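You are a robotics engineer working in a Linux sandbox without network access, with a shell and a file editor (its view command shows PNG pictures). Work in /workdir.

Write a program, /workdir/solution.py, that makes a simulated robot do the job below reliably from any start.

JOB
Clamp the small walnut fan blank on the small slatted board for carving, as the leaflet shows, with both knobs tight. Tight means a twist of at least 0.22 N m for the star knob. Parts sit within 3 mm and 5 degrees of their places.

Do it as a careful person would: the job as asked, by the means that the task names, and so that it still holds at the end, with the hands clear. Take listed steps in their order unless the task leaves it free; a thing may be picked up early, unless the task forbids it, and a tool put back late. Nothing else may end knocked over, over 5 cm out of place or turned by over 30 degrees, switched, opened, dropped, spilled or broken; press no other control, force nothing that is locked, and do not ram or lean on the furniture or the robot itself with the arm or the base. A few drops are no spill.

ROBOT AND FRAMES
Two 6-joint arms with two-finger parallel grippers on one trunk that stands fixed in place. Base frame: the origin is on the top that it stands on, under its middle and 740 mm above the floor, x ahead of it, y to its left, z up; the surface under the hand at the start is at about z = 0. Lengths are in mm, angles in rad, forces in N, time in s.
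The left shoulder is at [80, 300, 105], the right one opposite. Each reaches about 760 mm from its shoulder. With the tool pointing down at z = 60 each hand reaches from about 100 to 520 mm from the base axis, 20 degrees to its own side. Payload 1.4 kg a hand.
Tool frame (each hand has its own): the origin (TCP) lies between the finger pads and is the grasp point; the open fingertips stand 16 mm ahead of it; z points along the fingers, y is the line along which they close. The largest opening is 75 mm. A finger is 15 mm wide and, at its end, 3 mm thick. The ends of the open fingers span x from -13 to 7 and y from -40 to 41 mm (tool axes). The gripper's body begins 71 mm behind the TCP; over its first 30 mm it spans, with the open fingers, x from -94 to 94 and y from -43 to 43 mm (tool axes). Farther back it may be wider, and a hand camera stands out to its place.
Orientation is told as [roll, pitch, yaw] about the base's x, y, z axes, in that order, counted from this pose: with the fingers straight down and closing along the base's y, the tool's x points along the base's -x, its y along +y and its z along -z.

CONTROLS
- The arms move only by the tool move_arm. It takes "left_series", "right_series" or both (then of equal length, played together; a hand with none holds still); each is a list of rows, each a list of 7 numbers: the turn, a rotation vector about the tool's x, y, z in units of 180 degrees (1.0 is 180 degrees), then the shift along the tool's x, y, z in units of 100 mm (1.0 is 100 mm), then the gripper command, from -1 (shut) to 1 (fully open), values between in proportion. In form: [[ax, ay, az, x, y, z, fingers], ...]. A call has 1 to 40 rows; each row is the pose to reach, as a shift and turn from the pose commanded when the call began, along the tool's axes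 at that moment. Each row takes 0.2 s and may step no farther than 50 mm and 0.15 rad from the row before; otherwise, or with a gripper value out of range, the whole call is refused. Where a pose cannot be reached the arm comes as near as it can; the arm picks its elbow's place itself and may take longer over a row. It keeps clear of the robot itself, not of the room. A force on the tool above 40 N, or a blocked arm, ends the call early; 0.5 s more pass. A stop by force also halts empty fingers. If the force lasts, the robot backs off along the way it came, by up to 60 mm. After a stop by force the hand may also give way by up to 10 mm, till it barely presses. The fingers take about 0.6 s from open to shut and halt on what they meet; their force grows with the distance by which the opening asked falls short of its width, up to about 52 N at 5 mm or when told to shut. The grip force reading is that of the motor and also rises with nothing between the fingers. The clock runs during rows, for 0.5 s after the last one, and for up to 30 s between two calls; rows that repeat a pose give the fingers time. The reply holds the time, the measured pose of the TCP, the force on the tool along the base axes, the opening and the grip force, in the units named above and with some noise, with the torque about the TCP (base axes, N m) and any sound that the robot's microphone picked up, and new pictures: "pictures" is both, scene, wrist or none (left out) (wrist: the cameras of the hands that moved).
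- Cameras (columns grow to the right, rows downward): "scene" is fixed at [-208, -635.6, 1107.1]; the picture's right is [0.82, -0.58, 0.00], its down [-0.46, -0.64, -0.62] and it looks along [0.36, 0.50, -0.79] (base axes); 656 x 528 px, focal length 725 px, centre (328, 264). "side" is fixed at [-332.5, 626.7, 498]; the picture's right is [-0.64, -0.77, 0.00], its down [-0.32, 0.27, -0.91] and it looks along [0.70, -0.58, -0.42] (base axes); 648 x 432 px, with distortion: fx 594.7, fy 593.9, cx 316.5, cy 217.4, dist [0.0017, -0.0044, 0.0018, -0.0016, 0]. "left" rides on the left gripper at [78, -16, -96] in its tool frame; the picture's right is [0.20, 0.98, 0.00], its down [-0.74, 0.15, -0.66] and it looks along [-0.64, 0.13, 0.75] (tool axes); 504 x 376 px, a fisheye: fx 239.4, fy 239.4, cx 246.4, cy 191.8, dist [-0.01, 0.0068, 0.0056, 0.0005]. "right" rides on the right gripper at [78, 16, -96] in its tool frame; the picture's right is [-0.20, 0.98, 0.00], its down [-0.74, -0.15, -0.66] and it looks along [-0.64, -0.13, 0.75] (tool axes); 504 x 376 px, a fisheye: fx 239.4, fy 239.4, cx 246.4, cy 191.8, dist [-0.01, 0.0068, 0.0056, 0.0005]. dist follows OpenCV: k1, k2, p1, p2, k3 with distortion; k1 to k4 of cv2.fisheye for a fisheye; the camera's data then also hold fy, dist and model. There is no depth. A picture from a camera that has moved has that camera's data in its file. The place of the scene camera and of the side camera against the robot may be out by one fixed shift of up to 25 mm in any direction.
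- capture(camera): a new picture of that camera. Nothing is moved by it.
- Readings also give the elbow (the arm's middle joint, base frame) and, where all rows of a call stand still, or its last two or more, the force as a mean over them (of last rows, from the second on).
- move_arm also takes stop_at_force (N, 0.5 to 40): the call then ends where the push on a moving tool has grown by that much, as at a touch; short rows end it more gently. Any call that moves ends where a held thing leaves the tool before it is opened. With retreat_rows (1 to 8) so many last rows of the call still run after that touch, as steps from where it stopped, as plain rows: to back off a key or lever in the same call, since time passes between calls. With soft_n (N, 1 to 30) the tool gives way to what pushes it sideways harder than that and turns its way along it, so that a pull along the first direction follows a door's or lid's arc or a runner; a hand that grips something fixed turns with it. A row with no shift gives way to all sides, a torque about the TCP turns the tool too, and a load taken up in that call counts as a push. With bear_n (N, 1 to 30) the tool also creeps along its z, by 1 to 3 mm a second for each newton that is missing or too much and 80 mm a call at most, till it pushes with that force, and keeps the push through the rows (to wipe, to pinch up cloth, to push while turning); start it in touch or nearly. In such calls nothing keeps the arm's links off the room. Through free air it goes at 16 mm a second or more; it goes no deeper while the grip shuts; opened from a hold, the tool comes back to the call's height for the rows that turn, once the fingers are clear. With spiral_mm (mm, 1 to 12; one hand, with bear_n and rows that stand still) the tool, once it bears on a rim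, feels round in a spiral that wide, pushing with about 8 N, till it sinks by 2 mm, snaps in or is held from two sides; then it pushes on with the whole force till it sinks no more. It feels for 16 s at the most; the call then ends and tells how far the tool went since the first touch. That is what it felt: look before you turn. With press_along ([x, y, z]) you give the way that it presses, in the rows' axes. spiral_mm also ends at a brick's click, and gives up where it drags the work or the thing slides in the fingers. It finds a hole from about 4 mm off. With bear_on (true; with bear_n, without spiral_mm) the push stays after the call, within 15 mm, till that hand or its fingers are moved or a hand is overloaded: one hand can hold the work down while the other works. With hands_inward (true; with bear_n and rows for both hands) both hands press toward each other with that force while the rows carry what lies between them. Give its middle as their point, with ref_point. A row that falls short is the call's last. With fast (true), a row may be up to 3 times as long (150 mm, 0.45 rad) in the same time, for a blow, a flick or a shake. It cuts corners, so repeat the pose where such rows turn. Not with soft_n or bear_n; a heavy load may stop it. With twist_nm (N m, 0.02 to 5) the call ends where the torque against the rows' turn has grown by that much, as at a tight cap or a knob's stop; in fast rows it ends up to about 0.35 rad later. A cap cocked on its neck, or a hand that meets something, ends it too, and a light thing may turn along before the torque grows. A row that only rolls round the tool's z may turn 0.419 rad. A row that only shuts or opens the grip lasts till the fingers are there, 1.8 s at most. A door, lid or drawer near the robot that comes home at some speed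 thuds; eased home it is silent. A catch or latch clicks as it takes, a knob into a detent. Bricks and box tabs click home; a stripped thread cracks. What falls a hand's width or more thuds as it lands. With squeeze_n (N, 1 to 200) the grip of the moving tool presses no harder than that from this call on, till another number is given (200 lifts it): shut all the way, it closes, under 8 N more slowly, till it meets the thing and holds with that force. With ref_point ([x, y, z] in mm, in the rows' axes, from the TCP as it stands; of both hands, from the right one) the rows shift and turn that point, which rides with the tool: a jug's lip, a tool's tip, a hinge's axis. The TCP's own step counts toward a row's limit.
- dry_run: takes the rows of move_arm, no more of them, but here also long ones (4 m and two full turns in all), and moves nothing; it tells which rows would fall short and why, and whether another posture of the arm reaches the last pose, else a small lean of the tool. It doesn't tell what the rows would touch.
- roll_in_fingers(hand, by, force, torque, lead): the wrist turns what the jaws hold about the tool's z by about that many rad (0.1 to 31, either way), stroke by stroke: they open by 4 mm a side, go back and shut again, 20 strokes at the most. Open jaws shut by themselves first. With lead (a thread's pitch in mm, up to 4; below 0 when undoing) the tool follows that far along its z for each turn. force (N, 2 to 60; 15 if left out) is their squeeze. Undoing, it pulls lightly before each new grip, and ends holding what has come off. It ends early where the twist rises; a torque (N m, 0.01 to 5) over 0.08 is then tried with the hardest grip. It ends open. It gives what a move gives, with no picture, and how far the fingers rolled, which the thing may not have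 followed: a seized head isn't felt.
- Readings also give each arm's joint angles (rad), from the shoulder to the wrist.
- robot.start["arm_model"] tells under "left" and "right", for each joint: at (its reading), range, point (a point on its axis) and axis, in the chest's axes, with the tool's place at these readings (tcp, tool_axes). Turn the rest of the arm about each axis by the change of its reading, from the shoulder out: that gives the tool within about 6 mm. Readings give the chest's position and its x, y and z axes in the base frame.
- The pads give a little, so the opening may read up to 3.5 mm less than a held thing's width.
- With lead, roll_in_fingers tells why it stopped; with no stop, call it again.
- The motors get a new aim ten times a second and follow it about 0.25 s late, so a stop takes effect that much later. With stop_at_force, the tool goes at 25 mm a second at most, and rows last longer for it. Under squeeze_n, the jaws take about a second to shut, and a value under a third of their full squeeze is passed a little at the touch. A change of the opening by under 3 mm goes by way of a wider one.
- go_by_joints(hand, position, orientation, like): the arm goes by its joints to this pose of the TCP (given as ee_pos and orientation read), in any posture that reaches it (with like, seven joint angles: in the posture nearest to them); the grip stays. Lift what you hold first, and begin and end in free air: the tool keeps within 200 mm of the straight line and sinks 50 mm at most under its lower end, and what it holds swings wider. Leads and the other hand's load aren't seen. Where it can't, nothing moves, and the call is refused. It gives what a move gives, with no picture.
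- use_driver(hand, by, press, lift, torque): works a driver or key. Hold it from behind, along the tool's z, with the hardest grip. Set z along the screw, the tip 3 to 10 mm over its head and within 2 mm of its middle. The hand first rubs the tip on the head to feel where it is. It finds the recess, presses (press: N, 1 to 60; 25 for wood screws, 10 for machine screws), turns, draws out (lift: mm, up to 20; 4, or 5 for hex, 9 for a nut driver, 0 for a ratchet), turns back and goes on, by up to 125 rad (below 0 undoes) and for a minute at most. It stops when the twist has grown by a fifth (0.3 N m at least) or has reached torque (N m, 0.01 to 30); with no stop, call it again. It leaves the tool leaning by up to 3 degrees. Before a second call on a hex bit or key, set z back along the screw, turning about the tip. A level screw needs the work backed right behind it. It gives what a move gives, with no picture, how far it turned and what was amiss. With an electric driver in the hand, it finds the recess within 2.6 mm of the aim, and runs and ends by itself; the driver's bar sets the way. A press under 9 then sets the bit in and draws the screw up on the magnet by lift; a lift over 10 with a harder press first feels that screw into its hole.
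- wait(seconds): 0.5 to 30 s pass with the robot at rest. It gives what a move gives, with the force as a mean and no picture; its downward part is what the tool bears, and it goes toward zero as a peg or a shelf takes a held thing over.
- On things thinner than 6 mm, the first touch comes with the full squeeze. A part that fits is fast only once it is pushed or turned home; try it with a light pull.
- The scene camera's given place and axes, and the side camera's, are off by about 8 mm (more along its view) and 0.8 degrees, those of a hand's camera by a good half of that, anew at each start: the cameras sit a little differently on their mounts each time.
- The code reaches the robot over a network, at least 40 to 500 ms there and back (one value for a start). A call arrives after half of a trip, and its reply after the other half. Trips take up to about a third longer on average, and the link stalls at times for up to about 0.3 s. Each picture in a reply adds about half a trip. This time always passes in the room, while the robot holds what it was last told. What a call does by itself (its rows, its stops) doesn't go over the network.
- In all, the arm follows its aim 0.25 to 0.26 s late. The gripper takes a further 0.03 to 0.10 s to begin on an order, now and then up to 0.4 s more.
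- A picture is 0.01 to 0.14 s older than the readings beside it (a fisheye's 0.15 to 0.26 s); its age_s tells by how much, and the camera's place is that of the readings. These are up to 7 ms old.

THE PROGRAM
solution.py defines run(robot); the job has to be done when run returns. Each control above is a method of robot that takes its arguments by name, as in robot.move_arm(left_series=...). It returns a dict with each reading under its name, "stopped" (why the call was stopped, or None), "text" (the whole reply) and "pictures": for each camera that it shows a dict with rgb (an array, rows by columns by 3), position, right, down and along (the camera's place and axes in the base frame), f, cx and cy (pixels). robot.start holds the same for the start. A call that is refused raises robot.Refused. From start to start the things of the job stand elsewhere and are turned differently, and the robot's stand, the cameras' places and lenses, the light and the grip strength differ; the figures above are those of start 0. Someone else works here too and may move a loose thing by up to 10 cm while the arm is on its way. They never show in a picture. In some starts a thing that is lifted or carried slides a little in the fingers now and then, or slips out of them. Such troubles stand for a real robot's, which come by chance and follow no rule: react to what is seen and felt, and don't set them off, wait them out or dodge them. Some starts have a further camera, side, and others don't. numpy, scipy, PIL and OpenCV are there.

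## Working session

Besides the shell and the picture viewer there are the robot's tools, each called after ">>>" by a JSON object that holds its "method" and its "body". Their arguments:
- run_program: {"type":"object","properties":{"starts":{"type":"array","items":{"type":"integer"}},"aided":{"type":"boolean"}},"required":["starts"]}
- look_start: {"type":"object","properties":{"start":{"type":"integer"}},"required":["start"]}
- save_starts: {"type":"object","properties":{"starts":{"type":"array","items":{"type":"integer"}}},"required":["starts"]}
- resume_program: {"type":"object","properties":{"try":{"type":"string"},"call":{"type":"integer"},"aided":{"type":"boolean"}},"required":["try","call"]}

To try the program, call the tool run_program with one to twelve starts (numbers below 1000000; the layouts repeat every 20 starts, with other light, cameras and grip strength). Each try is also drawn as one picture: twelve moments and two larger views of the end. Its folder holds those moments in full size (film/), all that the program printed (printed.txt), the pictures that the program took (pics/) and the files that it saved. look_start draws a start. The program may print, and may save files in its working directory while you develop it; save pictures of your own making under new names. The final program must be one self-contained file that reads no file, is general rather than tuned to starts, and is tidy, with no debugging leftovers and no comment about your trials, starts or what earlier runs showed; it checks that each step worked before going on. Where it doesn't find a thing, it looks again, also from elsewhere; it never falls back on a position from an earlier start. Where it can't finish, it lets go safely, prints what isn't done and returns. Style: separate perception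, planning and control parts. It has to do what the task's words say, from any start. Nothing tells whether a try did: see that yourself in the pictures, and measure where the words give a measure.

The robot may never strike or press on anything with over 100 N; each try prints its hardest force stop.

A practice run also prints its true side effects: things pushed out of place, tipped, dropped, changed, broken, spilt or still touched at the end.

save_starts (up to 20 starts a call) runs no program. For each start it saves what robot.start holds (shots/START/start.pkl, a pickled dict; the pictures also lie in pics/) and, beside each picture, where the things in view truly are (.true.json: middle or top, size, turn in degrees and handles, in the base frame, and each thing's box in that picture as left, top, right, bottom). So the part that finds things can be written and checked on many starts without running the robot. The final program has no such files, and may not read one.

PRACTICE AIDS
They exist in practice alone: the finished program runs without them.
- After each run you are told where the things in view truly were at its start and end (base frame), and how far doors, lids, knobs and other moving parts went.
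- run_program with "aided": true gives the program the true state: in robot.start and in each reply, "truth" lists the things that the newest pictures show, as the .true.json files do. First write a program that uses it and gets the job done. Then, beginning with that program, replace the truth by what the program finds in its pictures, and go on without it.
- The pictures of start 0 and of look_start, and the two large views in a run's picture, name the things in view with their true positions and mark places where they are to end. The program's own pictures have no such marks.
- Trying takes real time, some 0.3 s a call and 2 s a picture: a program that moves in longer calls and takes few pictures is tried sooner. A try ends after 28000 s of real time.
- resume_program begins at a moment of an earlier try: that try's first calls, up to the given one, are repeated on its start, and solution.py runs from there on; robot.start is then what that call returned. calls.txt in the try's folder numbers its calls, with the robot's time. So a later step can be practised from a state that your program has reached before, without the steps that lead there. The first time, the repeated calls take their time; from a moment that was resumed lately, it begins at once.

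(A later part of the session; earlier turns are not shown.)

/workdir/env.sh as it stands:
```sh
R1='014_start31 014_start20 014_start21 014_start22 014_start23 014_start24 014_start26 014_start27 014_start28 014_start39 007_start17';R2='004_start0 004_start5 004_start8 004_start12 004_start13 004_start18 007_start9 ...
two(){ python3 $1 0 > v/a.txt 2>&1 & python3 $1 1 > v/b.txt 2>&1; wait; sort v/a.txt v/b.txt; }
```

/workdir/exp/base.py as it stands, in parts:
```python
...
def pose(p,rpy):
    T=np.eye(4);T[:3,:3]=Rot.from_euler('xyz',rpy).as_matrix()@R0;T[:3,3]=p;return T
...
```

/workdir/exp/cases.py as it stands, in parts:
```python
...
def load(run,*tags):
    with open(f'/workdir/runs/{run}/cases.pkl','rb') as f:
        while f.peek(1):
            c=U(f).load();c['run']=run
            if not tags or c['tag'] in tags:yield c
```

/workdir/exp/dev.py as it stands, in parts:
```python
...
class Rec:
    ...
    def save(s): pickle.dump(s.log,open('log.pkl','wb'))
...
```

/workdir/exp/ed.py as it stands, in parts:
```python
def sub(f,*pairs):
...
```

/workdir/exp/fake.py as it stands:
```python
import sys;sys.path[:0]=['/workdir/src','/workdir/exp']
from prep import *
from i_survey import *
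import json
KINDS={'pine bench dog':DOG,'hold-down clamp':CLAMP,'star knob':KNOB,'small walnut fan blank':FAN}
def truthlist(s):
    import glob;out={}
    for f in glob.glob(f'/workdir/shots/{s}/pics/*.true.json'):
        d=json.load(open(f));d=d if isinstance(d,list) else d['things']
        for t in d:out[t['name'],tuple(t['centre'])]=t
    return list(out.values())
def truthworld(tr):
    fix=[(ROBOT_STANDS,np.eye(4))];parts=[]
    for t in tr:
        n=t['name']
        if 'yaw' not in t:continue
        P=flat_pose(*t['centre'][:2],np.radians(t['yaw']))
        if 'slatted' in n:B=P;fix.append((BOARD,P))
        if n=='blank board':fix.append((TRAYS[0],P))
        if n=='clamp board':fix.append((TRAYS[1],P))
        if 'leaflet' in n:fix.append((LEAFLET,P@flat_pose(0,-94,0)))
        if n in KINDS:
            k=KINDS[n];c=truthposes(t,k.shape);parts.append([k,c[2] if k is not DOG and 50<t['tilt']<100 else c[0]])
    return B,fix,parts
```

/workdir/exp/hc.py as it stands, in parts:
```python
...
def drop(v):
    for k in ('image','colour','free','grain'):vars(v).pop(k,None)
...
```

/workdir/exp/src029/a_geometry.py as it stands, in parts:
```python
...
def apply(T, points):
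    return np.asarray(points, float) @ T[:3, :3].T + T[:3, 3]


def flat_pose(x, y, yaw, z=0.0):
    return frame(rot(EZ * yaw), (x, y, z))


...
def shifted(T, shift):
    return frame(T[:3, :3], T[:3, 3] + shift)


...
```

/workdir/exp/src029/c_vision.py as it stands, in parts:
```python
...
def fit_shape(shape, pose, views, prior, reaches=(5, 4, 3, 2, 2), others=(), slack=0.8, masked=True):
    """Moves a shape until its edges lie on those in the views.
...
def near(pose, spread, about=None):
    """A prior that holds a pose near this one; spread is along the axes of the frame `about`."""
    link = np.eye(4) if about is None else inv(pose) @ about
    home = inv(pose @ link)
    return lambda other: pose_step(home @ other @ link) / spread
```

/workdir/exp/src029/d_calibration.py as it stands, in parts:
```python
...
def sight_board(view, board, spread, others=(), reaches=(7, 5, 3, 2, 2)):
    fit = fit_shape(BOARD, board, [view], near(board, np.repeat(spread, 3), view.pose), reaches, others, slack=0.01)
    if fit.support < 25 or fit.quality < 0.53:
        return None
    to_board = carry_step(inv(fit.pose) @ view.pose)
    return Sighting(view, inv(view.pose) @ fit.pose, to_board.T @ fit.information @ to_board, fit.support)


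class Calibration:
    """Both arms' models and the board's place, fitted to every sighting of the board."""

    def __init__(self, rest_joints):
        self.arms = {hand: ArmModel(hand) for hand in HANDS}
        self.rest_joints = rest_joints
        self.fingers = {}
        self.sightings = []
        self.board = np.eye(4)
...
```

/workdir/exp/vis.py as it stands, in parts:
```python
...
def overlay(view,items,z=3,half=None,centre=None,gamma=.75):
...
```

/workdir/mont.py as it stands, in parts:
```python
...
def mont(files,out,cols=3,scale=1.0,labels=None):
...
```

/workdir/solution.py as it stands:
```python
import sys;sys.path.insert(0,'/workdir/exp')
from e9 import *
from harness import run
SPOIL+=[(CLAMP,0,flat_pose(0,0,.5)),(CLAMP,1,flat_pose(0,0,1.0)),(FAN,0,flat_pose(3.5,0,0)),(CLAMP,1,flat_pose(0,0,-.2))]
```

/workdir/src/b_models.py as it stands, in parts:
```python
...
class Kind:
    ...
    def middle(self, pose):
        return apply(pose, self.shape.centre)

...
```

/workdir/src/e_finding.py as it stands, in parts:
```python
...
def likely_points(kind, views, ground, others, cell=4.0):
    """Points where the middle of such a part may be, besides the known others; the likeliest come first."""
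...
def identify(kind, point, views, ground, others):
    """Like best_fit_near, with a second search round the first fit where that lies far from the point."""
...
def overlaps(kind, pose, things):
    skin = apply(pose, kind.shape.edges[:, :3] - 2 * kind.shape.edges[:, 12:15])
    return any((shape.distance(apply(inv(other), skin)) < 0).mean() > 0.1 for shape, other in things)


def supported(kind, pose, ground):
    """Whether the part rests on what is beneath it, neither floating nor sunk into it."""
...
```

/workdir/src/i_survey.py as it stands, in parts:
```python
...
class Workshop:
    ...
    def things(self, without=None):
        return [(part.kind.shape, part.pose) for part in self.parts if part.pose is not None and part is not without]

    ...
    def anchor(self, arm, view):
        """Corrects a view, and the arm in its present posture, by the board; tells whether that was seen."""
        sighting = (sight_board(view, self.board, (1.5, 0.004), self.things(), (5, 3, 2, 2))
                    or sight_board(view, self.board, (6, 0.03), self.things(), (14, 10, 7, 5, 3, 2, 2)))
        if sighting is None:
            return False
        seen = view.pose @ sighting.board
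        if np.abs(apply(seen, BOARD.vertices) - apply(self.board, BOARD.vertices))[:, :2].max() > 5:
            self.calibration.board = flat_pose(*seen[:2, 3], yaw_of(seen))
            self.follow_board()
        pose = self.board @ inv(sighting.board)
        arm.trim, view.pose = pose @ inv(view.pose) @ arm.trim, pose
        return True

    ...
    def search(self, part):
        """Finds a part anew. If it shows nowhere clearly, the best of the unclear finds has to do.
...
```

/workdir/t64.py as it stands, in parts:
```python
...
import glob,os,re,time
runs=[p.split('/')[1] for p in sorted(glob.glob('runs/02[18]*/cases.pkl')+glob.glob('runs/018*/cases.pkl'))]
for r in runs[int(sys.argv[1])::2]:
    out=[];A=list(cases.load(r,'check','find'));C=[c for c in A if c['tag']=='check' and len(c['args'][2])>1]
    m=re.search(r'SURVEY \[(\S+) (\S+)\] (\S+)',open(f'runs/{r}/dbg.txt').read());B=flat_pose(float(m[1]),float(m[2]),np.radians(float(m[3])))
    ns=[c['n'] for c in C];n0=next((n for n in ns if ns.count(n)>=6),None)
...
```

View /workdir/v/m.png

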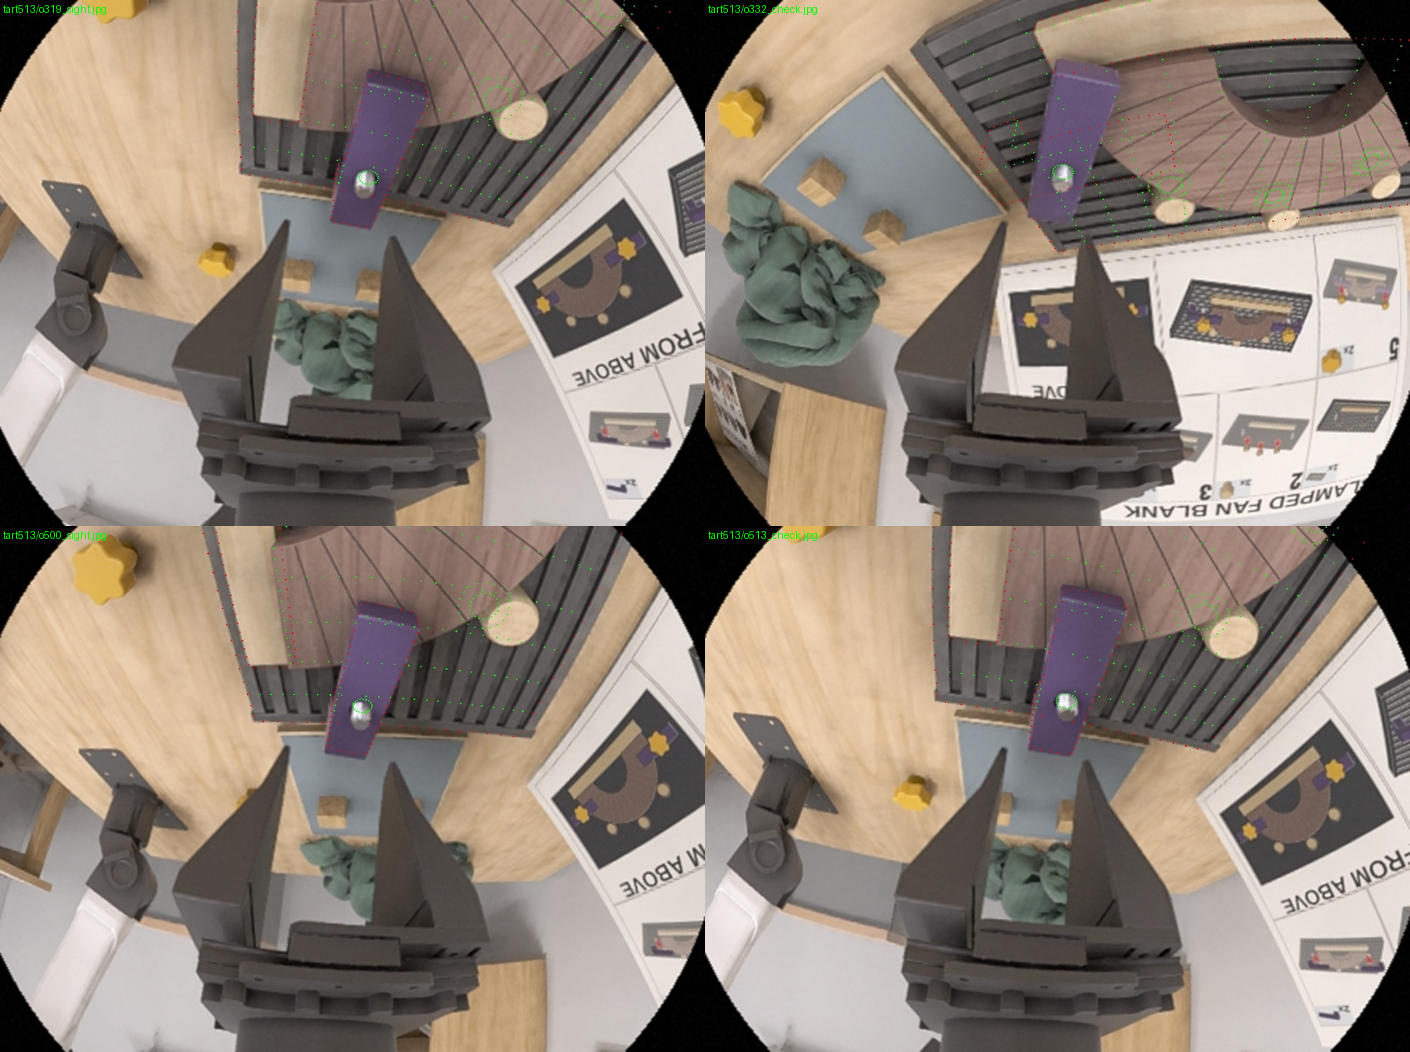

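```bash
cd /workdir && . ./env.sh && cat > t65.py <<'EOF'
import sys;sys.path.insert(0,'exp')
from hc import *
c=[c for c in cases.load('031_start513','find') if c['n']==141][0]
k,V,g,o,cnt,ctr=c['args']
print(len(V),likely_points(k,V,g,o)[:3],[(apply(p,s.centre).round()) for s,p in o])
f=identify(k,ctr,V,g,o)
if f:print(f.quality,k.middle(f.pose),supported(k,f.pose,g),overlaps(k,f.pose,o));mont([overlay(v,[(k.shape,f.pose)],1) for v in V],'v/m.png',2)
EOF
python3 t65.py; awk '$1>=120 && $1<=142' runs/031_start513/dbg.txt | cut -c1-120; sed -n 1,12p runs/031_start513/dbg.txt | grep SURVEY
```

```text
4 [array([ 188., -112.,   16.])] [array([347.,  27.,  38.]), array([410.,  29.,  28.]), array([385.,  99.,  28.]), array([387., -41.,  28.]), array([331., -79.,  44.]), array([ 232., -275.,   13.]), array([201., -22.,  13.])]
0.7050145911942766 [ 192.44 -108.98    1.66] False False
122 t586   inhand q0.79/66 [0.1 -0.0 -0.0 0.5 -0.4 -0.2] [190.7 -110.8 44.1] T18 y30 err[5.7 -1.8 -2.9] T19 y30 
123 t588     steer [0.1 0.2 1.9]
124 t590     steer [0.4 0.7 1.1]
125 t591     steer [0.4 0.7 -0.3]
141 t617   finds clamp [190.5 -109.3 6.6]
142 t621 ANYWHERE
82 t494 SURVEY [351.4 28.9] -89.1 4 ['[346.9 26.7 37.8]', '[387.3 -41.7 29.0]', False, False, '[358.1 -273.8 24.9]', '[332.8 -82.1 43.9]', '[231.5 -274.8 13.1]', '[201.1 -22.3 13.1]']
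```

```bash
cd /workdir && . ./env.sh && cat > t66.py <<'EOF'
"anchor strategies under a perturbed board"
import sys;sys.path.insert(0,'exp')
from hc import *
import glob,os,re,time
rng=np.random.default_rng(int(sys.argv[1]));R=[]
runs=[p.split('/')[1] for p in sorted(glob.glob('runs/02[18]*/cases.pkl'))]
for r in runs[int(sys.argv[1])::2]:
    m=re.search(r'SURVEY \[(\S+) (\S+)\] (\S+)',open(f'runs/{r}/dbg.txt').read());B=flat_pose(float(m[1]),float(m[2]),np.radians(float(m[3])))
    o=[]
    for c in cases.load(r,'check','hand','sight'):
        k=c['args'][0]
        if c['tag']=='sight':o=c['args'][3];continue
        if c['tag']=='check':
            if len(c['args'][2])>1:continue
            v=c['args'][2][0];oo=c['args'][3]+[(k.shape,c['out'].pose)];pt=k.middle(c['out'].pose)
        else:
            v=c['args'][1];oo=o+[(k.shape,c['out'][0].pose)];pt=k.middle(c['out'][0].pose)
            if (abs(apply(inv(B),pt)[:2])>[160,88]).any() or rng.random()<.5:continue
        for d in (0,3,5,8):
            a=rng.uniform(0,7);P=shifted(B,np.array([np.cos(a),np.sin(a),0])*d);row=[int(r.split('start')[1]),c['n'],d]
            for sp,re_ in (((1.5,.004),(5,3,2,2)),((3,.008),(9,7,5,3,2,2)),((6,.03),(14,10,7,5,3,2,2))):
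                f=fit_shape(BOARD,P,[v],near(P,np.repeat(sp,3),v.pose),re_,oo,slack=.01)
                row+=[f.quality,f.support,np.linalg.norm((apply(f.pose@inv(B),pt)-pt)[:2])]
            R.append(row)
        drop(v)
np.save(f'v/anch{sys.argv[1]}.npy',R)
EOF
time two t66.py; cat > t67.py <<'EOF'
import numpy as np
R=np.vstack([np.load(f'v/anch{k}.npy') for k in (0,1)]);F=R[:,3:].reshape(-1,3,3);q,s,e=F[...,0],F[...,1],F[...,2];ok=(q>=.53)&(s>=25)
def show(name,pick):
    E=np.where(pick<0,np.nan,e[np.arange(len(e)),pick])
    print('%-22s'%name,*['d%d: none %2d >1.5 %2d >3 %2d |'%(d,np.isnan(x).sum(),(x>1.5).sum(),(x>3).sum()) for d in (0,3,5,8) for x in [E[R[:,2]==d]]])
print(len(R)//4)
show('now',np.where(ok[:,0],0,np.where(ok[:,2],2,-1)))
for w in ((1,1,1),(1,.95,.9),(1,.9,.8),(1,.9,.85),(1,.01,.9),(1,.01,.8),(1,.85,.7)):
    show(str(w),np.where(ok.any(1),(s*ok*w).argmax(1),-1))
EOF
python3 t67.py
```

```text
300
now                    d0: none  2 >1.5  1 >3  0 | d3: none  3 >1.5 15 >3  3 | d5: none  5 >1.5 55 >3 32 | d8: none 12 >1.5 118 >3 110 |
(1, 1, 1)              d0: none  2 >1.5 10 >3  2 | d3: none  3 >1.5 15 >3  5 | d5: none  5 >1.5 26 >3 10 | d8: none  7 >1.5 36 >3 24 |
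(1, 0.95, 0.9)         d0: none  2 >1.5  3 >3  1 | d3: none  3 >1.5 12 >3  3 | d5: none  5 >1.5 27 >3 12 | d8: none  7 >1.5 44 >3 36 |
(1, 0.9, 0.8)          d0: none  2 >1.5  1 >3  0 | d3: none  3 >1.5 14 >3  3 | d5: none  5 >1.5 38 >3 20 | d8: none  7 >1.5 71 >3 65 |
(1, 0.9, 0.85)         d0: none  2 >1.5  2 >3  0 | d3: none  3 >1.5 14 >3  3 | d5: none  5 >1.5 38 >3 20 | d8: none  7 >1.5 69 >3 62 |
(1, 0.01, 0.9)         d0: none  2 >1.5  2 >3  0 | d3: none  3 >1.5 15 >3  3 | d5: none  5 >1.5 37 >3 20 | d8: none  7 >1.5 58 >3 49 |
(1, 0.01, 0.8)         d0: none  2 >1.5  1 >3  0 | d3: none  3 >1.5 15 >3  3 | d5: none  5 >1.5 50 >3 30 | d8: none  7 >1.5 100 >3 91 |
(1, 0.85, 0.7)         d0: none  2 >1.5  1 >3  0 | d3: none  3 >1.5 14 >3  3 | d5: none  5 >1.5 47 >3 27 | d8: none  7 >1.5 86 >3 80 |
real	1m54.126s
user	3m31.375s
sys	0m2.204s
```

```bash
cd /workdir && . ./env.sh && cat >> t67.py <<'EOF'
for w in ((1,.95,.85),(1,.97,.9)):show(str(w),np.where(ok.any(1),(s*ok*w).argmax(1),-1))
np.set_printoptions(precision=2,suppress=True,linewidth=170)
p=(s*ok*(1,.95,.9)).argmax(1);print(R[(R[:,2]==0)&(e[np.arange(len(e)),p]>1.5)])
EOF
python3 t67.py | tail -6; grep -n "class Sighting" -A8 src/d_calibration.py; grep -n "^540 \|^357 " runs/028_start111/dbg.txt | cut -c1-150
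```

```text
(1, 0.95, 0.85)        d0: none  2 >1.5  3 >3  1 | d3: none  3 >1.5 12 >3  3 | d5: none  5 >1.5 29 >3 13 | d8: none  7 >1.5 52 >3 45 |
(1, 0.97, 0.9)         d0: none  2 >1.5  3 >3  1 | d3: none  3 >1.5 11 >3  3 | d5: none  5 >1.5 24 >3 11 | d8: none  7 >1.5 42 >3 35 |
[[102.   519.     0.     0.54  79.46   0.48   0.58  84.65   4.23   0.58  83.7    4.85]
 [119.   200.     0.     0.65  28.79   0.11   0.62  27.29   0.33   0.67  34.02   2.54]
 [123.   659.     0.     0.75  74.91   1.89   0.75  75.37   1.94   0.76  75.76   1.91]
 [111.   569.     0.     0.5   43.57   1.76   0.5   43.8    2.05   0.51  44.66   2.22]]
104:class Sighting:
105-    """The board's pose in the frame of one view's camera."""
106-    view: View
107-    board: np.ndarray
108-    information: np.ndarray
109-    support: float
110-
111-
112-def sight_board(view, board, spread, others=(), reaches=(7, 5, 3, 2, 2)):
204:357 t684   sight star knob 1 q0.23/17 moved [0.1 -1.4 0.3] [364.5 -129.2 21.4] T0 y-74 err[0.5 -2.2 -0.6] T0 y-75
205:357 t684 MISHAP the star knob is not where it was
256:540 t1021   sight star knob 1 q0.22/17 moved [0.3 -0.9 0.2] [364.7 -129.0 21.3] T0 y-73 err[0.7 -2.0 -0.7] T0 y-75
```

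```bash
cd /workdir && . ./env.sh && PYTHONPATH=exp python3 - <<'EOF'
from ed import sub
sub('src/d_calibration.py','''class Calibration:''','''# How far a view may be out (mm, rad), how far edges are then looked for (px), and the favour that this finds.
RESIGHTINGS = (((1.5, 0.004), (5, 3, 2, 2), 1.0), ((3, 0.008), (9, 7, 5, 3, 2, 2), 0.93),
               ((6, 0.03), (14, 10, 7, 5, 3, 2, 2), 0.87))


def resight_board(view, board, others):
    """The best sighting of the board near where it is known to be; None if there is none."""
    rated = [(favour * sighting.support, sighting) for spread, reaches, favour in RESIGHTINGS
             if (sighting := sight_board(view, board, spread, others, reaches))]
    return max(rated, key=lambda pair: pair[0], default=(0, None))[1]


class Calibration:''')
sub('src/i_survey.py','''        sighting = (sight_board(view, self.board, (1.5, 0.004), self.things(), (5, 3, 2, 2))
                    or sight_board(view, self.board, (6, 0.03), self.things(), (14, 10, 7, 5, 3, 2, 2)))
''','''        sighting = resight_board(view, self.board, self.things())
''')
EOF
python3 build.py; sed -n 1,75p src/k_job.py | tail -66; sed -n '/def inspect/,$p' src/k_job.py
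```

```text
built ok

class Job:
    def __init__(self, robot):
        self.shop = Workshop(robot)
        self.handling, self.unsure = None, []

    def open_places(self, kind):
        return [k for k in range(len(kind.places))
                if not any(part.kind is kind and part.place == k for part in self.shop.parts)]

    def place_of(self, part):
        return self.shop.board @ part.kind.places[part.place]

    def askew(self, share):
        """The fitted parts that are out by more than a share of the tolerance."""
        return [part for part in self.shop.parts
                if part.place is not None and skew(part.kind, part.pose, self.place_of(part)) > share]

    def sits(self, part, place, views):
        """Tells whether the views show a part down in a numbered place, and if so notes it there."""
        shop, kind = self.shop, part.kind
        pose = find_engaged(kind, part.pose, shop.board @ kind.places[place], part.rise, views, shop.things(part))
        if pose is not None:
            part.pose, part.place = pose, place
        return pose is not None

    def confirm(self, part, arm):
        """Checks the part that the hand has just let go of on the board, and all that the knobs are to hold down."""
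        view = self.shop.look(arm)
        self.shop.anchor(arm, view)
        if not self.sits(part, part.place, [view]) and not self.sits(part, part.place, self.shop.board_views(part.centre)):
            part.place, part.tight = None, False
            raise Mishap(f"the {part.kind.name} does not sit in its place")
        self.unsure = []
        if part.kind is not KNOB and not self.open_places(CLAMP):
            self.inspect()

    def place_under(self, part):
        """The number of the open place over which a part was last seen; None if there is none."""
        kind = part.kind
        return next((k for k in self.open_places(kind) if part.pose is not None
                     and np.linalg.norm((kind.middle(self.shop.board @ kind.places[k]) - part.centre)[:2]) < 25), None)

    def locate(self, part):
        """Finds a part whose pose is in doubt; it may turn out to be in a place of its kind."""
        shop, kind = self.shop, part.kind
        place = self.place_under(part) if part.place is None else part.place
        if place is not None and self.sits(part, place, shop.board_views(kind.middle(shop.board @ kind.places[place]))):
            return
        part.place, part.tight = None, False
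        shop.search(part)
        for found, k in itertools.product(shop.parts, self.open_places(kind)):
            if (found.kind is kind and found.pose is not None
                    and engaged(kind, found.pose, shop.board @ kind.places[k], found.rise)):
                found.place = k

    def clearing_for(self, part):
        """A loose part that hems this one in, and the transfer that takes it away; None if there is none."""
        shop = self.shop
        gaps = {other: other.kind.shape.distance(apply(inv(other.pose), part.centre)) for other in shop.parts
                if other is not part and other.place is None and other.pose is not None}
        for other in sorted((other for other in gaps if gaps[other] < FINGER_ROOM), key=gaps.get):
            if transfer := plan_clearing(shop.calibration.arms, shop.terrain(other), other.kind, other.pose, part.centre):
                return other, transfer
        return None

    def inspect(self):
        """Looks over all that has been fitted."""
        shop = self.shop
        views = shop.board_views(apply(shop.board, EZ * BOARD_TOP), (240, 280, 340))
        for part in shop.parts:
            if part.place is not None and not self.sits(part, part.place, views):
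                self.locate(part)

    def undone(self):
        parts = self.shop.parts
        return ([f"{part.kind.name} not fitted" for part in parts if part.place is None]
                + ["star knob not tight" for part in parts if part.kind is KNOB and not part.tight])

    def free_hand(self):
        handling, self.handling = self.handling, None
        if handling:
            handling.back_out()

    def advance(self):
        """Does the next thing that needs doing, and tells whether the job is finished."""
        shop = self.shop
        self.free_hand()
        started = [part for part in shop.parts if part.kind is KNOB and part.place is not None and not part.tight]
        crooked = [part for part in self.askew(0.65) if part.nudges < MOST_NUDGES]
        kind = next((kind for kind in STEPS if self.open_places(kind)), None)
        if not shop.surveyed:
            shop.survey()
            self.unsure = [part for part in shop.parts if part.pose is None]
        elif self.unsure:
            self.locate(self.unsure.pop())
        elif crooked and not any(part.tight for part in shop.parts):
            self.straighten(crooked[0])
        elif started and kind in (KNOB, None):
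            self.tighten(started[0])
        elif kind:
            self.move_part(kind)
        else:
            self.inspect()
            return not self.undone()
        return False

    def work(self):
        mishaps = 0
        for _ in range(MOST_ROUNDS):
            try:
                if mishaps == MOST_MISHAPS or self.advance():
                    break
            except Mishap as mishap:
                mishaps += 1
                print(f"Setback: {mishap}")

    def withdraw(self):
        for action in (self.free_hand, *(partial(self.shop.park, arm) for arm in self.shop.arms.values())):
            try:
                action()
            except Mishap as mishap:
                print(f"Setback while withdrawing: {mishap}")


def run(robot):
    job = Job(robot)
    job.work()
    job.withdraw()
    undone = job.undone() + [f"{part.kind.name} not straight" for part in job.askew(1.0)]
    print(f"Not done: {'; '.join(undone)}." if undone else "The blank is clamped and both knobs are tight.")
```

```bash
cd /workdir; rm -rf exp/src032; cp -r src exp/src032; cp solution.py exp/solution032.py
```

```text
(no output)
```

>>> {"method": "run_program", "body": {"starts": [514,515,516,517,518,519,522,533]}}

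```text
start 514: the program ran to its end; ended at 1097 s after 588 calls; force stops 0; side effects: none; picture: runs/032_start514/film.png
truly, at the start (base frame, mm): small slatted board middle [350.0, 30.0, 34.0], turned -90.0 degrees; small walnut fan blank middle [398.0, 320.0, 20.0], turned -90.0 degrees; pine bench dog middle [252.0, 330.0, 19.0], turned 102.0 degrees; pine bench dog middle [221.0, 198.0, 19.0], turned -170.0 degrees; pine bench dog middle [475.0, 47.0, 19.0], turned 123.0 degrees; hold-down clamp middle [389.0, -303.0, 26.0], turned 104.0 degrees; hold-down clamp middle [409.0, -170.0, 12.0], turned -177.0 degrees; star knob middle [224.0, -218.0, 13.0], turned -175.0 degrees; star knob middle [233.0, -336.0, 13.0], turned 88.0 degrees; blank board middle [360.0, 320.0, 14.0], turned -90.0 degrees; clamp board middle [340.0, -255.0, 16.0], turned -90.0 degrees; green t-shirt middle [408.0, -460.0, 44.0], its own corners (two of the hem, then the upper outer ends) [[400.0, -366.0, 3.0], [427.0, -470.0, 2.0], [279.0, -379.0, 12.0], [467.0, -391.0, 1.0]], the middle of its top edge [376.0, -570.0, 4.0], 12% lying open; blue duster middle [284.0, 524.0, 15.0], its own corners [[260.0, 517.0, 6.0], [215.0, 492.0, 1.0], [394.0, 495.0, 1.0], [390.0, 620.0, 1.0]], 35% lying open; yellow duster middle [601.0, 471.0, 17.0], its own corners [[516.0, 501.0, 1.0], [499.0, 463.0, 1.0], [676.0, 467.0, 1.0], [649.0, 538.0, 3.0]], 29% lying open; clamping leaflet middle [605.0, 30.0, 133.0], turned -90.0 degrees; folded green t-shirt middle [474.0, -384.0, -271.0], turned -89.0 degrees
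truly, at the end (base frame, mm): small slatted board middle [350.0, 30.0, 34.0], turned -90.0 degrees; small walnut fan blank middle [346.0, 29.0, 38.0], turned -90.0 degrees; pine bench dog middle [385.0, -40.0, 28.0], turned 161.0 degrees; pine bench dog middle [385.0, 100.0, 28.0], turned 39.0 degrees; pine bench dog middle [409.0, 31.0, 28.0], turned 112.0 degrees; hold-down clamp middle [327.0, 137.0, 44.0], turned -91.0 degrees; hold-down clamp middle [328.0, -78.0, 44.0], turned 90.0 degrees; star knob middle [327.0, -83.0, 74.0], turned 169.0 degrees; star knob middle [327.0, 143.0, 74.0], turned 58.0 degrees; blank board middle [360.0, 320.0, 14.0], turned -90.0 degrees; green t-shirt middle [408.0, -460.0, 44.0], its own corners (two of the hem, then the upper outer ends) [[400.0, -366.0, 3.0], [427.0, -470.0, 2.0], [279.0, -379.0, 12.0], [467.0, -391.0, 1.0]], the middle of its top edge [376.0, -570.0, 4.0], 12% lying open; blue duster middle [284.0, 524.0, 15.0], its own corners [[260.0, 517.0, 6.0], [215.0, 492.0, 1.0], [394.0, 495.0, 1.0], [390.0, 620.0, 1.0]], 35% lying open; clamp board middle [340.0, -255.0, 16.0], turned -90.0 degrees; yellow duster middle [601.0, 471.0, 17.0], its own corners [[516.0, 501.0, 1.0], [499.0, 463.0, 1.0], [676.0, 467.0, 1.0], [649.0, 538.0, 3.0]], 29% lying open
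truly, parts that move: mailer front wall turns from 90 (shut) to 0 (open) degrees: 0 at the start, 0 to 0 on the way, 0 at the end; mailer left front ear turns from 90 (shut) to 0 (open) degrees: -0 at the start, -0 to -0 on the way, -0 at the end; mailer right front ear turns from 90 (shut) to 0 (open) degrees: -0 at the start, -0 to -0 on the way, -0 at the end
The blank is clamped and both knobs are tight.

start 515: the program ran to its end; ended at 1123 s after 588 calls; force stops 0; side effects: none; picture: runs/032_start515/film.png
truly, at the start (base frame, mm): small slatted board middle [350.0, 30.0, 34.0], turned -90.0 degrees; small walnut fan blank middle [398.0, 320.0, 20.0], turned -90.0 degrees; pine bench dog middle [196.0, 243.0, 19.0], turned -141.0 degrees; pine bench dog middle [315.0, 382.0, 28.0], turned 180.0 degrees; pine bench dog middle [298.0, 438.0, 19.0], turned -94.0 degrees; hold-down clamp middle [203.0, -295.0, 8.0], turned -110.0 degrees; hold-down clamp middle [480.0, -27.0, 8.0], turned 92.0 degrees; star knob middle [213.0, -159.0, 13.0], turned 97.0 degrees; star knob middle [176.0, -17.0, 13.0], turned 80.0 degrees; blank board middle [360.0, 320.0, 14.0], turned -90.0 degrees; clamp board middle [331.0, -254.0, 16.0], turned -85.0 degrees; green t-shirt middle [408.0, -460.0, 44.0], its own corners (two of the hem, then the upper outer ends) [[400.0, -366.0, 3.0], [427.0, -470.0, 2.0], [279.0, -379.0, 12.0], [467.0, -391.0, 1.0]], the middle of its top edge [376.0, -570.0, 4.0], 12% lying open; blue duster middle [284.0, 524.0, 15.0], its own corners [[260.0, 517.0, 6.0], [215.0, 492.0, 1.0], [394.0, 495.0, 1.0], [390.0, 620.0, 1.0]], 35% lying open; yellow duster middle [601.0, 471.0, 17.0], its own corners [[516.0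, 501.0, 1.0], [499.0, 463.0, 1.0], [676.0, 467.0, 1.0], [649.0, 538.0, 3.0]], 29% lying open; clamping leaflet middle [605.0, 30.0, 133.0], turned -90.0 degrees; folding board middle [440.0, 360.0, -295.0], turned -90.0 degrees
truly, at the end (base frame, mm): small slatted board middle [350.0, 31.0, 34.0], turned -90.0 degrees; small walnut fan blank middle [346.0, 31.0, 38.0], turned -90.0 degrees; pine bench dog middle [408.0, 30.0, 28.0], turned -107.0 degrees; pine bench dog middle [385.0, -38.0, 28.0], turned 134.0 degrees; pine bench dog middle [385.0, 100.0, 28.0], turned 13.0 degrees; hold-down clamp middle [326.0, -76.0, 44.0], turned 91.0 degrees; hold-down clamp middle [327.0, 138.0, 44.0], turned -93.0 degrees; star knob middle [327.0, -82.0, 74.0], turned 42.0 degrees; star knob middle [327.0, 144.0, 74.0], turned -80.0 degrees; blank board middle [360.0, 320.0, 14.0], turned -90.0 degrees; green t-shirt middle [408.0, -460.0, 44.0], its own corners (two of the hem, then the upper outer ends) [[400.0, -366.0, 3.0], [427.0, -470.0, 2.0], [279.0, -379.0, 12.0], [467.0, -391.0, 1.0]], the middle of its top edge [376.0, -570.0, 4.0], 12% lying open; blue duster middle [284.0, 524.0, 15.0], its own corners [[260.0, 517.0, 6.0], [215.0, 492.0, 1.0], [394.0, 495.0, 1.0], [390.0, 620.0, 1.0]], 35% lying open; clamp board middle [331.0, -254.0, 16.0], turned -85.0 degrees; yellow duster middle [601.0, 471.0, 17.0], its own corners [[516.0, 501.0, 1.0], [499.0, 463.0, 1.0], [676.0, 467.0, 1.0], [649.0, 538.0, 3.0]], 29% lying open
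truly, parts that move: mailer left front ear turns from 90 (shut) to 0 (open) degrees: -0 at the start, -0 to -0 on the way, -0 at the end; mailer front wall turns from 90 (shut) to 0 (open) degrees: 0 at the start, 0 to 0 on the way, 0 at the end; mailer right front ear turns from 90 (shut) to 0 (open) degrees: -0 at the start, -0 to -0 on the way, -0 at the end
The blank is clamped and both knobs are tight.

start 516: the program ran to its end; ended at 1192 s after 674 calls; force stops 0; side effects: none; picture: runs/032_start516/film.png
truly, at the start (base frame, mm): small slatted board middle [343.0, 74.0, 34.0], turned -91.0 degrees; small walnut fan blank middle [376.0, 359.0, 20.0], turned -95.0 degrees; pine bench dog middle [165.0, 452.0, 19.0], turned 175.0 degrees; pine bench dog middle [191.0, 280.0, 19.0], turned -119.0 degrees; pine bench dog middle [145.0, 229.0, 19.0], turned 120.0 degrees; hold-down clamp middle [109.0, 45.0, 8.0], turned -137.0 degrees; hold-down clamp middle [321.0, -274.0, 17.0], turned -168.0 degrees; star knob middle [430.0, -269.0, 13.0], turned -170.0 degrees; star knob middle [158.0, -227.0, 13.0], turned -17.0 degrees; green t-shirt middle [358.0, -410.0, 44.0], its own corners (two of the hem, then the upper outer ends) [[350.0, -316.0, 3.0], [377.0, -420.0, 2.0], [229.0, -329.0, 12.0], [417.0, -341.0, 1.0]], the middle of its top edge [326.0, -520.0, 4.0], 12% lying open; blank board middle [310.0, 370.0, 14.0], turned -90.0 degrees; clamp board middle [302.0, -204.0, 16.0], turned -88.0 degrees; yellow duster middle [551.0, 521.0, 17.0], its own corners [[466.0, 551.0, 1.0], [449.0, 513.0, 1.0], [626.0, 517.0, 1.0], [599.0, 588.0, 3.0]], 29% lying open; clamping leaflet middle [556.0, 47.0, 133.0], turned -91.0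 degrees; blue duster middle [234.0, 574.0, 15.0], its own corners [[210.0, 567.0, 6.0], [165.0, 542.0, 1.0], [344.0, 545.0, 1.0], [340.0, 670.0, 1.0]], 35% lying open; folded green t-shirt middle [424.0, -334.0, -271.0], turned -89.0 degrees
truly, at the end (base frame, mm): small slatted board middle [341.0, 75.0, 34.0], turned -91.0 degrees; small walnut fan blank middle [337.0, 75.0, 38.0], turned -91.0 degrees; pine bench dog middle [377.0, 144.0, 28.0], turned -50.0 degrees; pine bench dog middle [400.0, 74.0, 28.0], turned 74.0 degrees; pine bench dog middle [374.0, 5.0, 28.0], turned -163.0 degrees; hold-down clamp middle [321.0, 183.0, 44.0], turned -91.0 degrees; hold-down clamp middle [317.0, -32.0, 44.0], turned 88.0 degrees; star knob middle [316.0, -37.0, 74.0], turned 178.0 degrees; star knob middle [321.0, 189.0, 74.0], turned 175.0 degrees; green t-shirt middle [358.0, -410.0, 43.0], its own corners (two of the hem, then the upper outer ends) [[350.0, -316.0, 3.0], [377.0, -420.0, 2.0], [228.0, -330.0, 12.0], [417.0, -341.0, 1.0]], the middle of its top edge [326.0, -520.0, 4.0], 12% lying open; blank board middle [310.0, 370.0, 14.0], turned -90.0 degrees; blue duster middle [234.0, 574.0, 15.0], its own corners [[210.0, 567.0, 6.0], [165.0, 542.0, 1.0], [344.0, 545.0, 1.0], [340.0, 670.0, 1.0]], 35% lying open; clamp board middle [302.0, -204.0, 16.0], turned -88.0 degrees; yellow duster middle [551.0, 521.0, 17.0], its own corners [[466.0, 551.0, 1.0], [449.0, 513.0, 1.0], [626.0, 517.0, 1.0], [599.0, 588.0, 3.0]], 29% lying open
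The blank is clamped and both knobs are tight.

start 517: the program ran to its end; ended at 1091 s after 628 calls; force stops 0; side effects: none; picture: runs/032_start517/film.png
truly, at the start (base frame, mm): small slatted board middle [350.0, 30.0, 34.0], turned -90.0 degrees; small walnut fan blank middle [398.0, 320.0, 20.0], turned -90.0 degrees; pine bench dog middle [206.0, 211.0, 19.0], turned -89.0 degrees; pine bench dog middle [220.0, 105.0, 19.0], turned 96.0 degrees; pine bench dog middle [208.0, 425.0, 19.0], turned -50.0 degrees; hold-down clamp middle [206.0, -323.0, 8.0], turned 36.0 degrees; hold-down clamp middle [291.0, -289.0, 26.0], turned 85.0 degrees; star knob middle [352.0, -165.0, 22.0], turned 98.0 degrees; star knob middle [299.0, -171.0, 22.0], turned 10.0 degrees; blank board middle [360.0, 320.0, 14.0], turned -90.0 degrees; clamp board middle [340.0, -255.0, 16.0], turned -90.0 degrees; green t-shirt middle [408.0, -460.0, 44.0], its own corners (two of the hem, then the upper outer ends) [[400.0, -366.0, 3.0], [427.0, -470.0, 2.0], [279.0, -379.0, 12.0], [467.0, -391.0, 1.0]], the middle of its top edge [376.0, -570.0, 4.0], 12% lying open; blue duster middle [284.0, 524.0, 15.0], its own corners [[260.0, 517.0, 6.0], [215.0, 492.0, 1.0], [394.0, 495.0, 1.0], [390.0, 620.0, 1.0]], 35% lying open; yellow duster middle [601.0, 471.0, 17.0], its own corners [[516.0, 501.0, 1.0], [499.0, 463.0, 1.0], [676.0, 467.0, 1.0], [649.0, 538.0, 3.0]], 29% lying open; clamping leaflet middle [588.0, 9.0, 133.0], turned -91.0 degrees; folded green t-shirt middle [474.0, -384.0, -271.0], turned -89.0 degrees
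truly, at the end (base frame, mm): small slatted board middle [350.0, 31.0, 34.0], turned -90.0 degrees; small walnut fan blank middle [346.0, 30.0, 38.0], turned -91.0 degrees; pine bench dog middle [384.0, -40.0, 28.0], turned -48.0 degrees; pine bench dog middle [385.0, 99.0, 28.0], turned -42.0 degrees; pine bench dog middle [408.0, 30.0, 28.0], turned 74.0 degrees; hold-down clamp middle [328.0, 138.0, 44.0], turned -90.0 degrees; hold-down clamp middle [326.0, -77.0, 44.0], turned 89.0 degrees; star knob middle [326.0, -82.0, 74.0], turned -11.0 degrees; star knob middle [328.0, 144.0, 74.0], turned -176.0 degrees; green t-shirt middle [408.0, -460.0, 44.0], its own corners (two of the hem, then the upper outer ends) [[400.0, -366.0, 3.0], [427.0, -470.0, 2.0], [279.0, -379.0, 12.0], [467.0, -391.0, 1.0]], the middle of its top edge [376.0, -570.0, 4.0], 12% lying open; blank board middle [360.0, 320.0, 14.0], turned -90.0 degrees; blue duster middle [283.0, 524.0, 15.0], its own corners [[260.0, 517.0, 6.0], [214.0, 492.0, 1.0], [394.0, 495.0, 1.0], [390.0, 620.0, 1.0]], 35% lying open; clamp board middle [340.0, -255.0, 16.0], turned -90.0 degrees; yellow duster middle [601.0, 471.0, 17.0], its own corners [[516.0, 501.0, 1.0], [499.0, 463.0, 1.0], [676.0, 467.0, 1.0], [649.0, 538.0, 3.0]], 29% lying open
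The blank is clamped and both knobs are tight.

start 518: the program ran to its end; ended at 1015 s after 609 calls; force stops 0; side effects: none; picture: runs/032_start518/film.png
truly, at the start (base frame, mm): small slatted board middle [326.0, -10.0, 34.0], turned 178.0 degrees; small walnut fan blank middle [398.0, 320.0, 20.0], turned -90.0 degrees; pine bench dog middle [247.0, 356.0, 19.0], turned 41.0 degrees; pine bench dog middle [488.0, 269.0, 19.0], turned -18.0 degrees; pine bench dog middle [390.0, 137.0, 19.0], turned 52.0 degrees; hold-down clamp middle [258.0, -298.0, 13.0], turned -117.0 degrees; hold-down clamp middle [330.0, -254.0, 17.0], turned -89.0 degrees; star knob middle [377.0, -215.0, 22.0], turned -41.0 degrees; star knob middle [210.0, -387.0, 13.0], turned 177.0 degrees; blank board middle [360.0, 320.0, 14.0], turned -90.0 degrees; clamp board middle [340.0, -255.0, 16.0], turned -90.0 degrees; green t-shirt middle [408.0, -460.0, 44.0], its own corners (two of the hem, then the upper outer ends) [[400.0, -366.0, 3.0], [427.0, -470.0, 2.0], [279.0, -379.0, 12.0], [467.0, -391.0, 1.0]], the middle of its top edge [376.0, -570.0, 4.0], 12% lying open; blue duster middle [284.0, 524.0, 15.0], its own corners [[260.0, 517.0, 6.0], [215.0, 492.0, 1.0], [394.0, 495.0, 1.0], [390.0, 620.0, 1.0]], 35% lying open; yellow duster middle [601.0, 471.0, 17.0], its own corners [[516.0, 501.0, 1.0], [499.0, 463.0, 1.0], [676.0, 467.0, 1.0], [649.0, 538.0, 3.0]], 29% lying open; clamping leaflet middle [605.0, 30.0, 133.0], turned -90.0 degrees; folded green t-shirt middle [474.0, -384.0, -271.0], turned -89.0 degrees
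truly, at the end (base frame, mm): small slatted board middle [326.0, -10.0, 34.0], turned 178.0 degrees; small walnut fan blank middle [327.0, -7.0, 38.0], turned 178.0 degrees; pine bench dog middle [394.0, -47.0, 28.0], turned -93.0 degrees; pine bench dog middle [324.0, -68.0, 28.0], turned 75.0 degrees; pine bench dog middle [255.0, -41.0, 28.0], turned 12.0 degrees; hold-down clamp middle [219.0, 17.0, 44.0], turned -2.0 degrees; hold-down clamp middle [434.0, 10.0, 44.0], turned 177.0 degrees; star knob middle [214.0, 17.0, 74.0], turned -169.0 degrees; star knob middle [440.0, 9.0, 74.0], turned -14.0 degrees; green t-shirt middle [408.0, -460.0, 44.0], its own corners (two of the hem, then the upper outer ends) [[400.0, -366.0, 3.0], [427.0, -470.0, 2.0], [279.0, -379.0, 12.0], [467.0, -391.0, 1.0]], the middle of its top edge [376.0, -570.0, 4.0], 12% lying open; blank board middle [360.0, 320.0, 14.0], turned -90.0 degrees; blue duster middle [284.0, 524.0, 15.0], its own corners [[260.0, 517.0, 6.0], [215.0, 492.0, 1.0], [394.0, 495.0, 1.0], [390.0, 620.0, 1.0]], 35% lying open; clamp board middle [340.0, -255.0, 16.0], turned -90.0 degrees; yellow duster middle [601.0, 471.0, 17.0], its own corners [[516.0, 501.0, 1.0], [499.0, 463.0, 1.0], [676.0, 467.0, 1.0], [649.0, 538.0, 3.0]], 29% lying open
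The blank is clamped and both knobs are tight.

start 519: the program ran to its end; ended at 1195 s after 691 calls; force stops 0; side effects: none; picture: runs/032_start519/film.png
truly, at the start (base frame, mm): small slatted board middle [350.0, -70.0, 34.0], turned -90.0 degrees; small walnut fan blank middle [398.0, 220.0, 20.0], turned -90.0 degrees; pine bench dog middle [198.0, 177.0, 19.0], turned 1.0 degrees; pine bench dog middle [291.0, 334.0, 15.0], turned -17.0 degrees; pine bench dog middle [191.0, -93.0, 19.0], turned -74.0 degrees; hold-down clamp middle [468.0, -329.0, 8.0], turned 28.0 degrees; hold-down clamp middle [354.0, -312.0, 17.0], turned -14.0 degrees; star knob middle [317.0, -419.0, 22.0], turned 36.0 degrees; star knob middle [190.0, -351.0, 13.0], turned 100.0 degrees; clamp board middle [340.0, -355.0, 16.0], turned -90.0 degrees; blank board middle [360.0, 220.0, 14.0], turned -90.0 degrees; blue duster middle [284.0, 424.0, 15.0], its own corners [[260.0, 417.0, 6.0], [215.0, 392.0, 1.0], [394.0, 395.0, 1.0], [390.0, 520.0, 1.0]], 35% lying open; yellow duster middle [601.0, 371.0, 17.0], its own corners [[516.0, 401.0, 1.0], [499.0, 363.0, 1.0], [676.0, 367.0, 1.0], [649.0, 438.0, 3.0]], 29% lying open; clamping leaflet middle [608.0, -135.0, 133.0], turned -90.0 degrees; green t-shirt middle [408.0, -560.0, 44.0], its own corners (two of the hem, then the upper outer ends) [[400.0, -466.0, 3.0], [427.0, -570.0, 2.0], [279.0, -479.0, 12.0], [467.0, -491.0, 1.0]], the middle of its top edge [376.0, -670.0, 4.0], 12% lying open
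truly, at the end (base frame, mm): small slatted board middle [351.0, -70.0, 34.0], turned -90.0 degrees; small walnut fan blank middle [348.0, -71.0, 38.0], turned -90.0 degrees; pine bench dog middle [385.0, 0.0, 28.0], turned -166.0 degrees; pine bench dog middle [410.0, -71.0, 28.0], turned -15.0 degrees; pine bench dog middle [386.0, -140.0, 28.0], turned -173.0 degrees; hold-down clamp middle [327.0, 37.0, 44.0], turned -90.0 degrees; hold-down clamp middle [328.0, -177.0, 44.0], turned 89.0 degrees; star knob middle [328.0, -183.0, 74.0], turned -23.0 degrees; star knob middle [328.0, 43.0, 74.0], turned 80.0 degrees; blue duster middle [284.0, 424.0, 15.0], its own corners [[260.0, 417.0, 6.0], [215.0, 392.0, 1.0], [394.0, 395.0, 1.0], [390.0, 520.0, 1.0]], 35% lying open; clamp board middle [340.0, -355.0, 16.0], turned -90.0 degrees; green t-shirt middle [408.0, -560.0, 44.0], its own corners (two of the hem, then the upper outer ends) [[400.0, -466.0, 3.0], [427.0, -570.0, 2.0], [279.0, -479.0, 12.0], [467.0, -491.0, 1.0]], the middle of its top edge [376.0, -670.0, 4.0], 12% lying open; blank board middle [360.0, 220.0, 14.0], turned -90.0 degrees; yellow duster middle [601.0, 371.0, 17.0], its own corners [[516.0, 401.0, 1.0], [499.0, 363.0, 1.0], [676.0, 367.0, 1.0], [649.0, 438.0, 3.0]], 29% lying open
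The blank is clamped and both knobs are tight.

start 522: the program ran to its end; ended at 1151 s after 612 calls; force stops 0; side effects: none; picture: runs/032_start522/film.png
truly, at the start (base frame, mm): small slatted board middle [360.0, 128.0, 34.0], turned -86.0 degrees; small walnut fan blank middle [428.0, 477.0, 20.0], turned 168.0 degrees; pine bench dog middle [207.0, 373.0, 19.0], turned 63.0 degrees; pine bench dog middle [273.0, 538.0, 28.0], turned 34.0 degrees; pine bench dog middle [202.0, 482.0, 19.0], turned -118.0 degrees; hold-down clamp middle [214.0, -217.0, 8.0], turned -96.0 degrees; hold-down clamp middle [284.0, -186.0, 26.0], turned 90.0 degrees; star knob middle [350.0, -191.0, 22.0], turned 0.0 degrees; star knob middle [215.0, -54.0, 13.0], turned 33.0 degrees; blue duster middle [284.0, 624.0, 15.0], its own corners [[260.0, 617.0, 6.0], [215.0, 592.0, 1.0], [394.0, 595.0, 1.0], [390.0, 720.0, 1.0]], 35% lying open; clamp board middle [340.0, -155.0, 16.0], turned -90.0 degrees; green t-shirt middle [408.0, -360.0, 44.0], its own corners (two of the hem, then the upper outer ends) [[400.0, -266.0, 3.0], [427.0, -370.0, 2.0], [279.0, -279.0, 12.0], [467.0, -291.0, 1.0]], the middle of its top edge [376.0, -470.0, 4.0], 12% lying open; blank board middle [363.0, 427.0, 14.0], turned -94.0 degrees; clamping leaflet middle [592.0, 75.0, 133.0], turned -95.0 degrees; yellow duster middle [601.0, 571.0, 17.0], its own corners [[516.0, 601.0, 1.0], [499.0, 563.0, 1.0], [676.0, 567.0, 1.0], [649.0, 638.0, 3.0]], 29% lying open
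truly, at the end (base frame, mm): small slatted board middle [360.0, 128.0, 34.0], turned -86.0 degrees; small walnut fan blank middle [355.0, 129.0, 38.0], turned -86.0 degrees; pine bench dog middle [399.0, 61.0, 28.0], turned -157.0 degrees; pine bench dog middle [389.0, 200.0, 28.0], turned -35.0 degrees; pine bench dog middle [417.0, 132.0, 28.0], turned 19.0 degrees; hold-down clamp middle [330.0, 233.0, 44.0], turned -87.0 degrees; hold-down clamp middle [343.0, 19.0, 44.0], turned 93.0 degrees; star knob middle [344.0, 14.0, 74.0], turned -123.0 degrees; star knob middle [329.0, 239.0, 74.0], turned 149.0 degrees; green t-shirt middle [408.0, -360.0, 44.0], its own corners (two of the hem, then the upper outer ends) [[400.0, -266.0, 3.0], [427.0, -370.0, 2.0], [279.0, -279.0, 12.0], [467.0, -291.0, 1.0]], the middle of its top edge [376.0, -470.0, 4.0], 12% lying open; blank board middle [363.0, 427.0, 14.0], turned -94.0 degrees; blue duster middle [284.0, 624.0, 15.0], its own corners [[260.0, 617.0, 6.0], [215.0, 592.0, 1.0], [394.0, 595.0, 1.0], [390.0, 720.0, 1.0]], 35% lying open; clamp board middle [340.0, -155.0, 16.0], turned -90.0 degrees
The blank is clamped and both knobs are tight.

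start 533: the program ran to its end; ended at 936 s after 602 calls; force stops 0; side effects: none; picture: runs/032_start533/film.png
truly, at the start (base frame, mm): small slatted board middle [345.0, 30.0, 34.0], turned -89.0 degrees; small walnut fan blank middle [398.0, 320.0, 20.0], turned -90.0 degrees; pine bench dog middle [218.0, 213.0, 19.0], turned 166.0 degrees; pine bench dog middle [252.0, 355.0, 19.0], turned -178.0 degrees; pine bench dog middle [209.0, 126.0, 19.0], turned 42.0 degrees; hold-down clamp middle [352.0, -272.0, 26.0], turned 42.0 degrees; hold-down clamp middle [288.0, -293.0, 26.0], turned 91.0 degrees; star knob middle [196.0, -21.0, 13.0], turned -54.0 degrees; star knob middle [226.0, -272.0, 13.0], turned 177.0 degrees; blank board middle [360.0, 320.0, 14.0], turned -90.0 degrees; clamp board middle [342.0, -255.0, 16.0], turned -86.0 degrees; green t-shirt middle [408.0, -460.0, 44.0], its own corners (two of the hem, then the upper outer ends) [[400.0, -366.0, 3.0], [427.0, -470.0, 2.0], [279.0, -379.0, 12.0], [467.0, -391.0, 1.0]], the middle of its top edge [376.0, -570.0, 4.0], 12% lying open; blue duster middle [284.0, 524.0, 15.0], its own corners [[260.0, 517.0, 6.0], [215.0, 492.0, 1.0], [394.0, 495.0, 1.0], [390.0, 620.0, 1.0]], 35% lying open; yellow duster middle [601.0, 471.0, 17.0], its own corners [[516.0, 501.0, 1.0], [499.0, 463.0, 1.0], [676.0, 467.0, 1.0], [649.0, 538.0, 3.0]], 29% lying open; clamping leaflet middle [580.0, -5.0, 133.0], turned -89.0 degrees; folded green t-shirt middle [474.0, -384.0, -271.0], turned -89.0 degrees
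truly, at the end (base frame, mm): small slatted board middle [345.0, 30.0, 34.0], turned -89.0 degrees; small walnut fan blank middle [342.0, 29.0, 38.0], turned -89.0 degrees; pine bench dog middle [404.0, 31.0, 28.0], turned -13.0 degrees; pine bench dog middle [382.0, -39.0, 28.0], turned -118.0 degrees; pine bench dog middle [379.0, 100.0, 28.0], turned 121.0 degrees; hold-down clamp middle [325.0, -78.0, 44.0], turned 91.0 degrees; hold-down clamp middle [320.0, 137.0, 44.0], turned -88.0 degrees; star knob middle [325.0, -84.0, 74.0], turned 164.0 degrees; star knob middle [320.0, 142.0, 74.0], turned 122.0 degrees; green t-shirt middle [408.0, -460.0, 44.0], its own corners (two of the hem, then the upper outer ends) [[400.0, -366.0, 3.0], [427.0, -470.0, 2.0], [279.0, -379.0, 12.0], [467.0, -391.0, 1.0]], the middle of its top edge [376.0, -570.0, 4.0], 12% lying open; blank board middle [360.0, 320.0, 14.0], turned -90.0 degrees; blue duster middle [284.0, 524.0, 15.0], its own corners [[260.0, 517.0, 6.0], [215.0, 492.0, 1.0], [394.0, 495.0, 1.0], [390.0, 620.0, 1.0]], 35% lying open; clamp board middle [342.0, -255.0, 16.0], turned -86.0 degrees; yellow duster middle [601.0, 471.0, 17.0], its own corners [[516.0, 501.0, 1.0], [499.0, 463.0, 1.0], [676.0, 467.0, 1.0], [649.0, 538.0, 3.0]], 29% lying open
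The blank is clamped and both knobs are tight.
```

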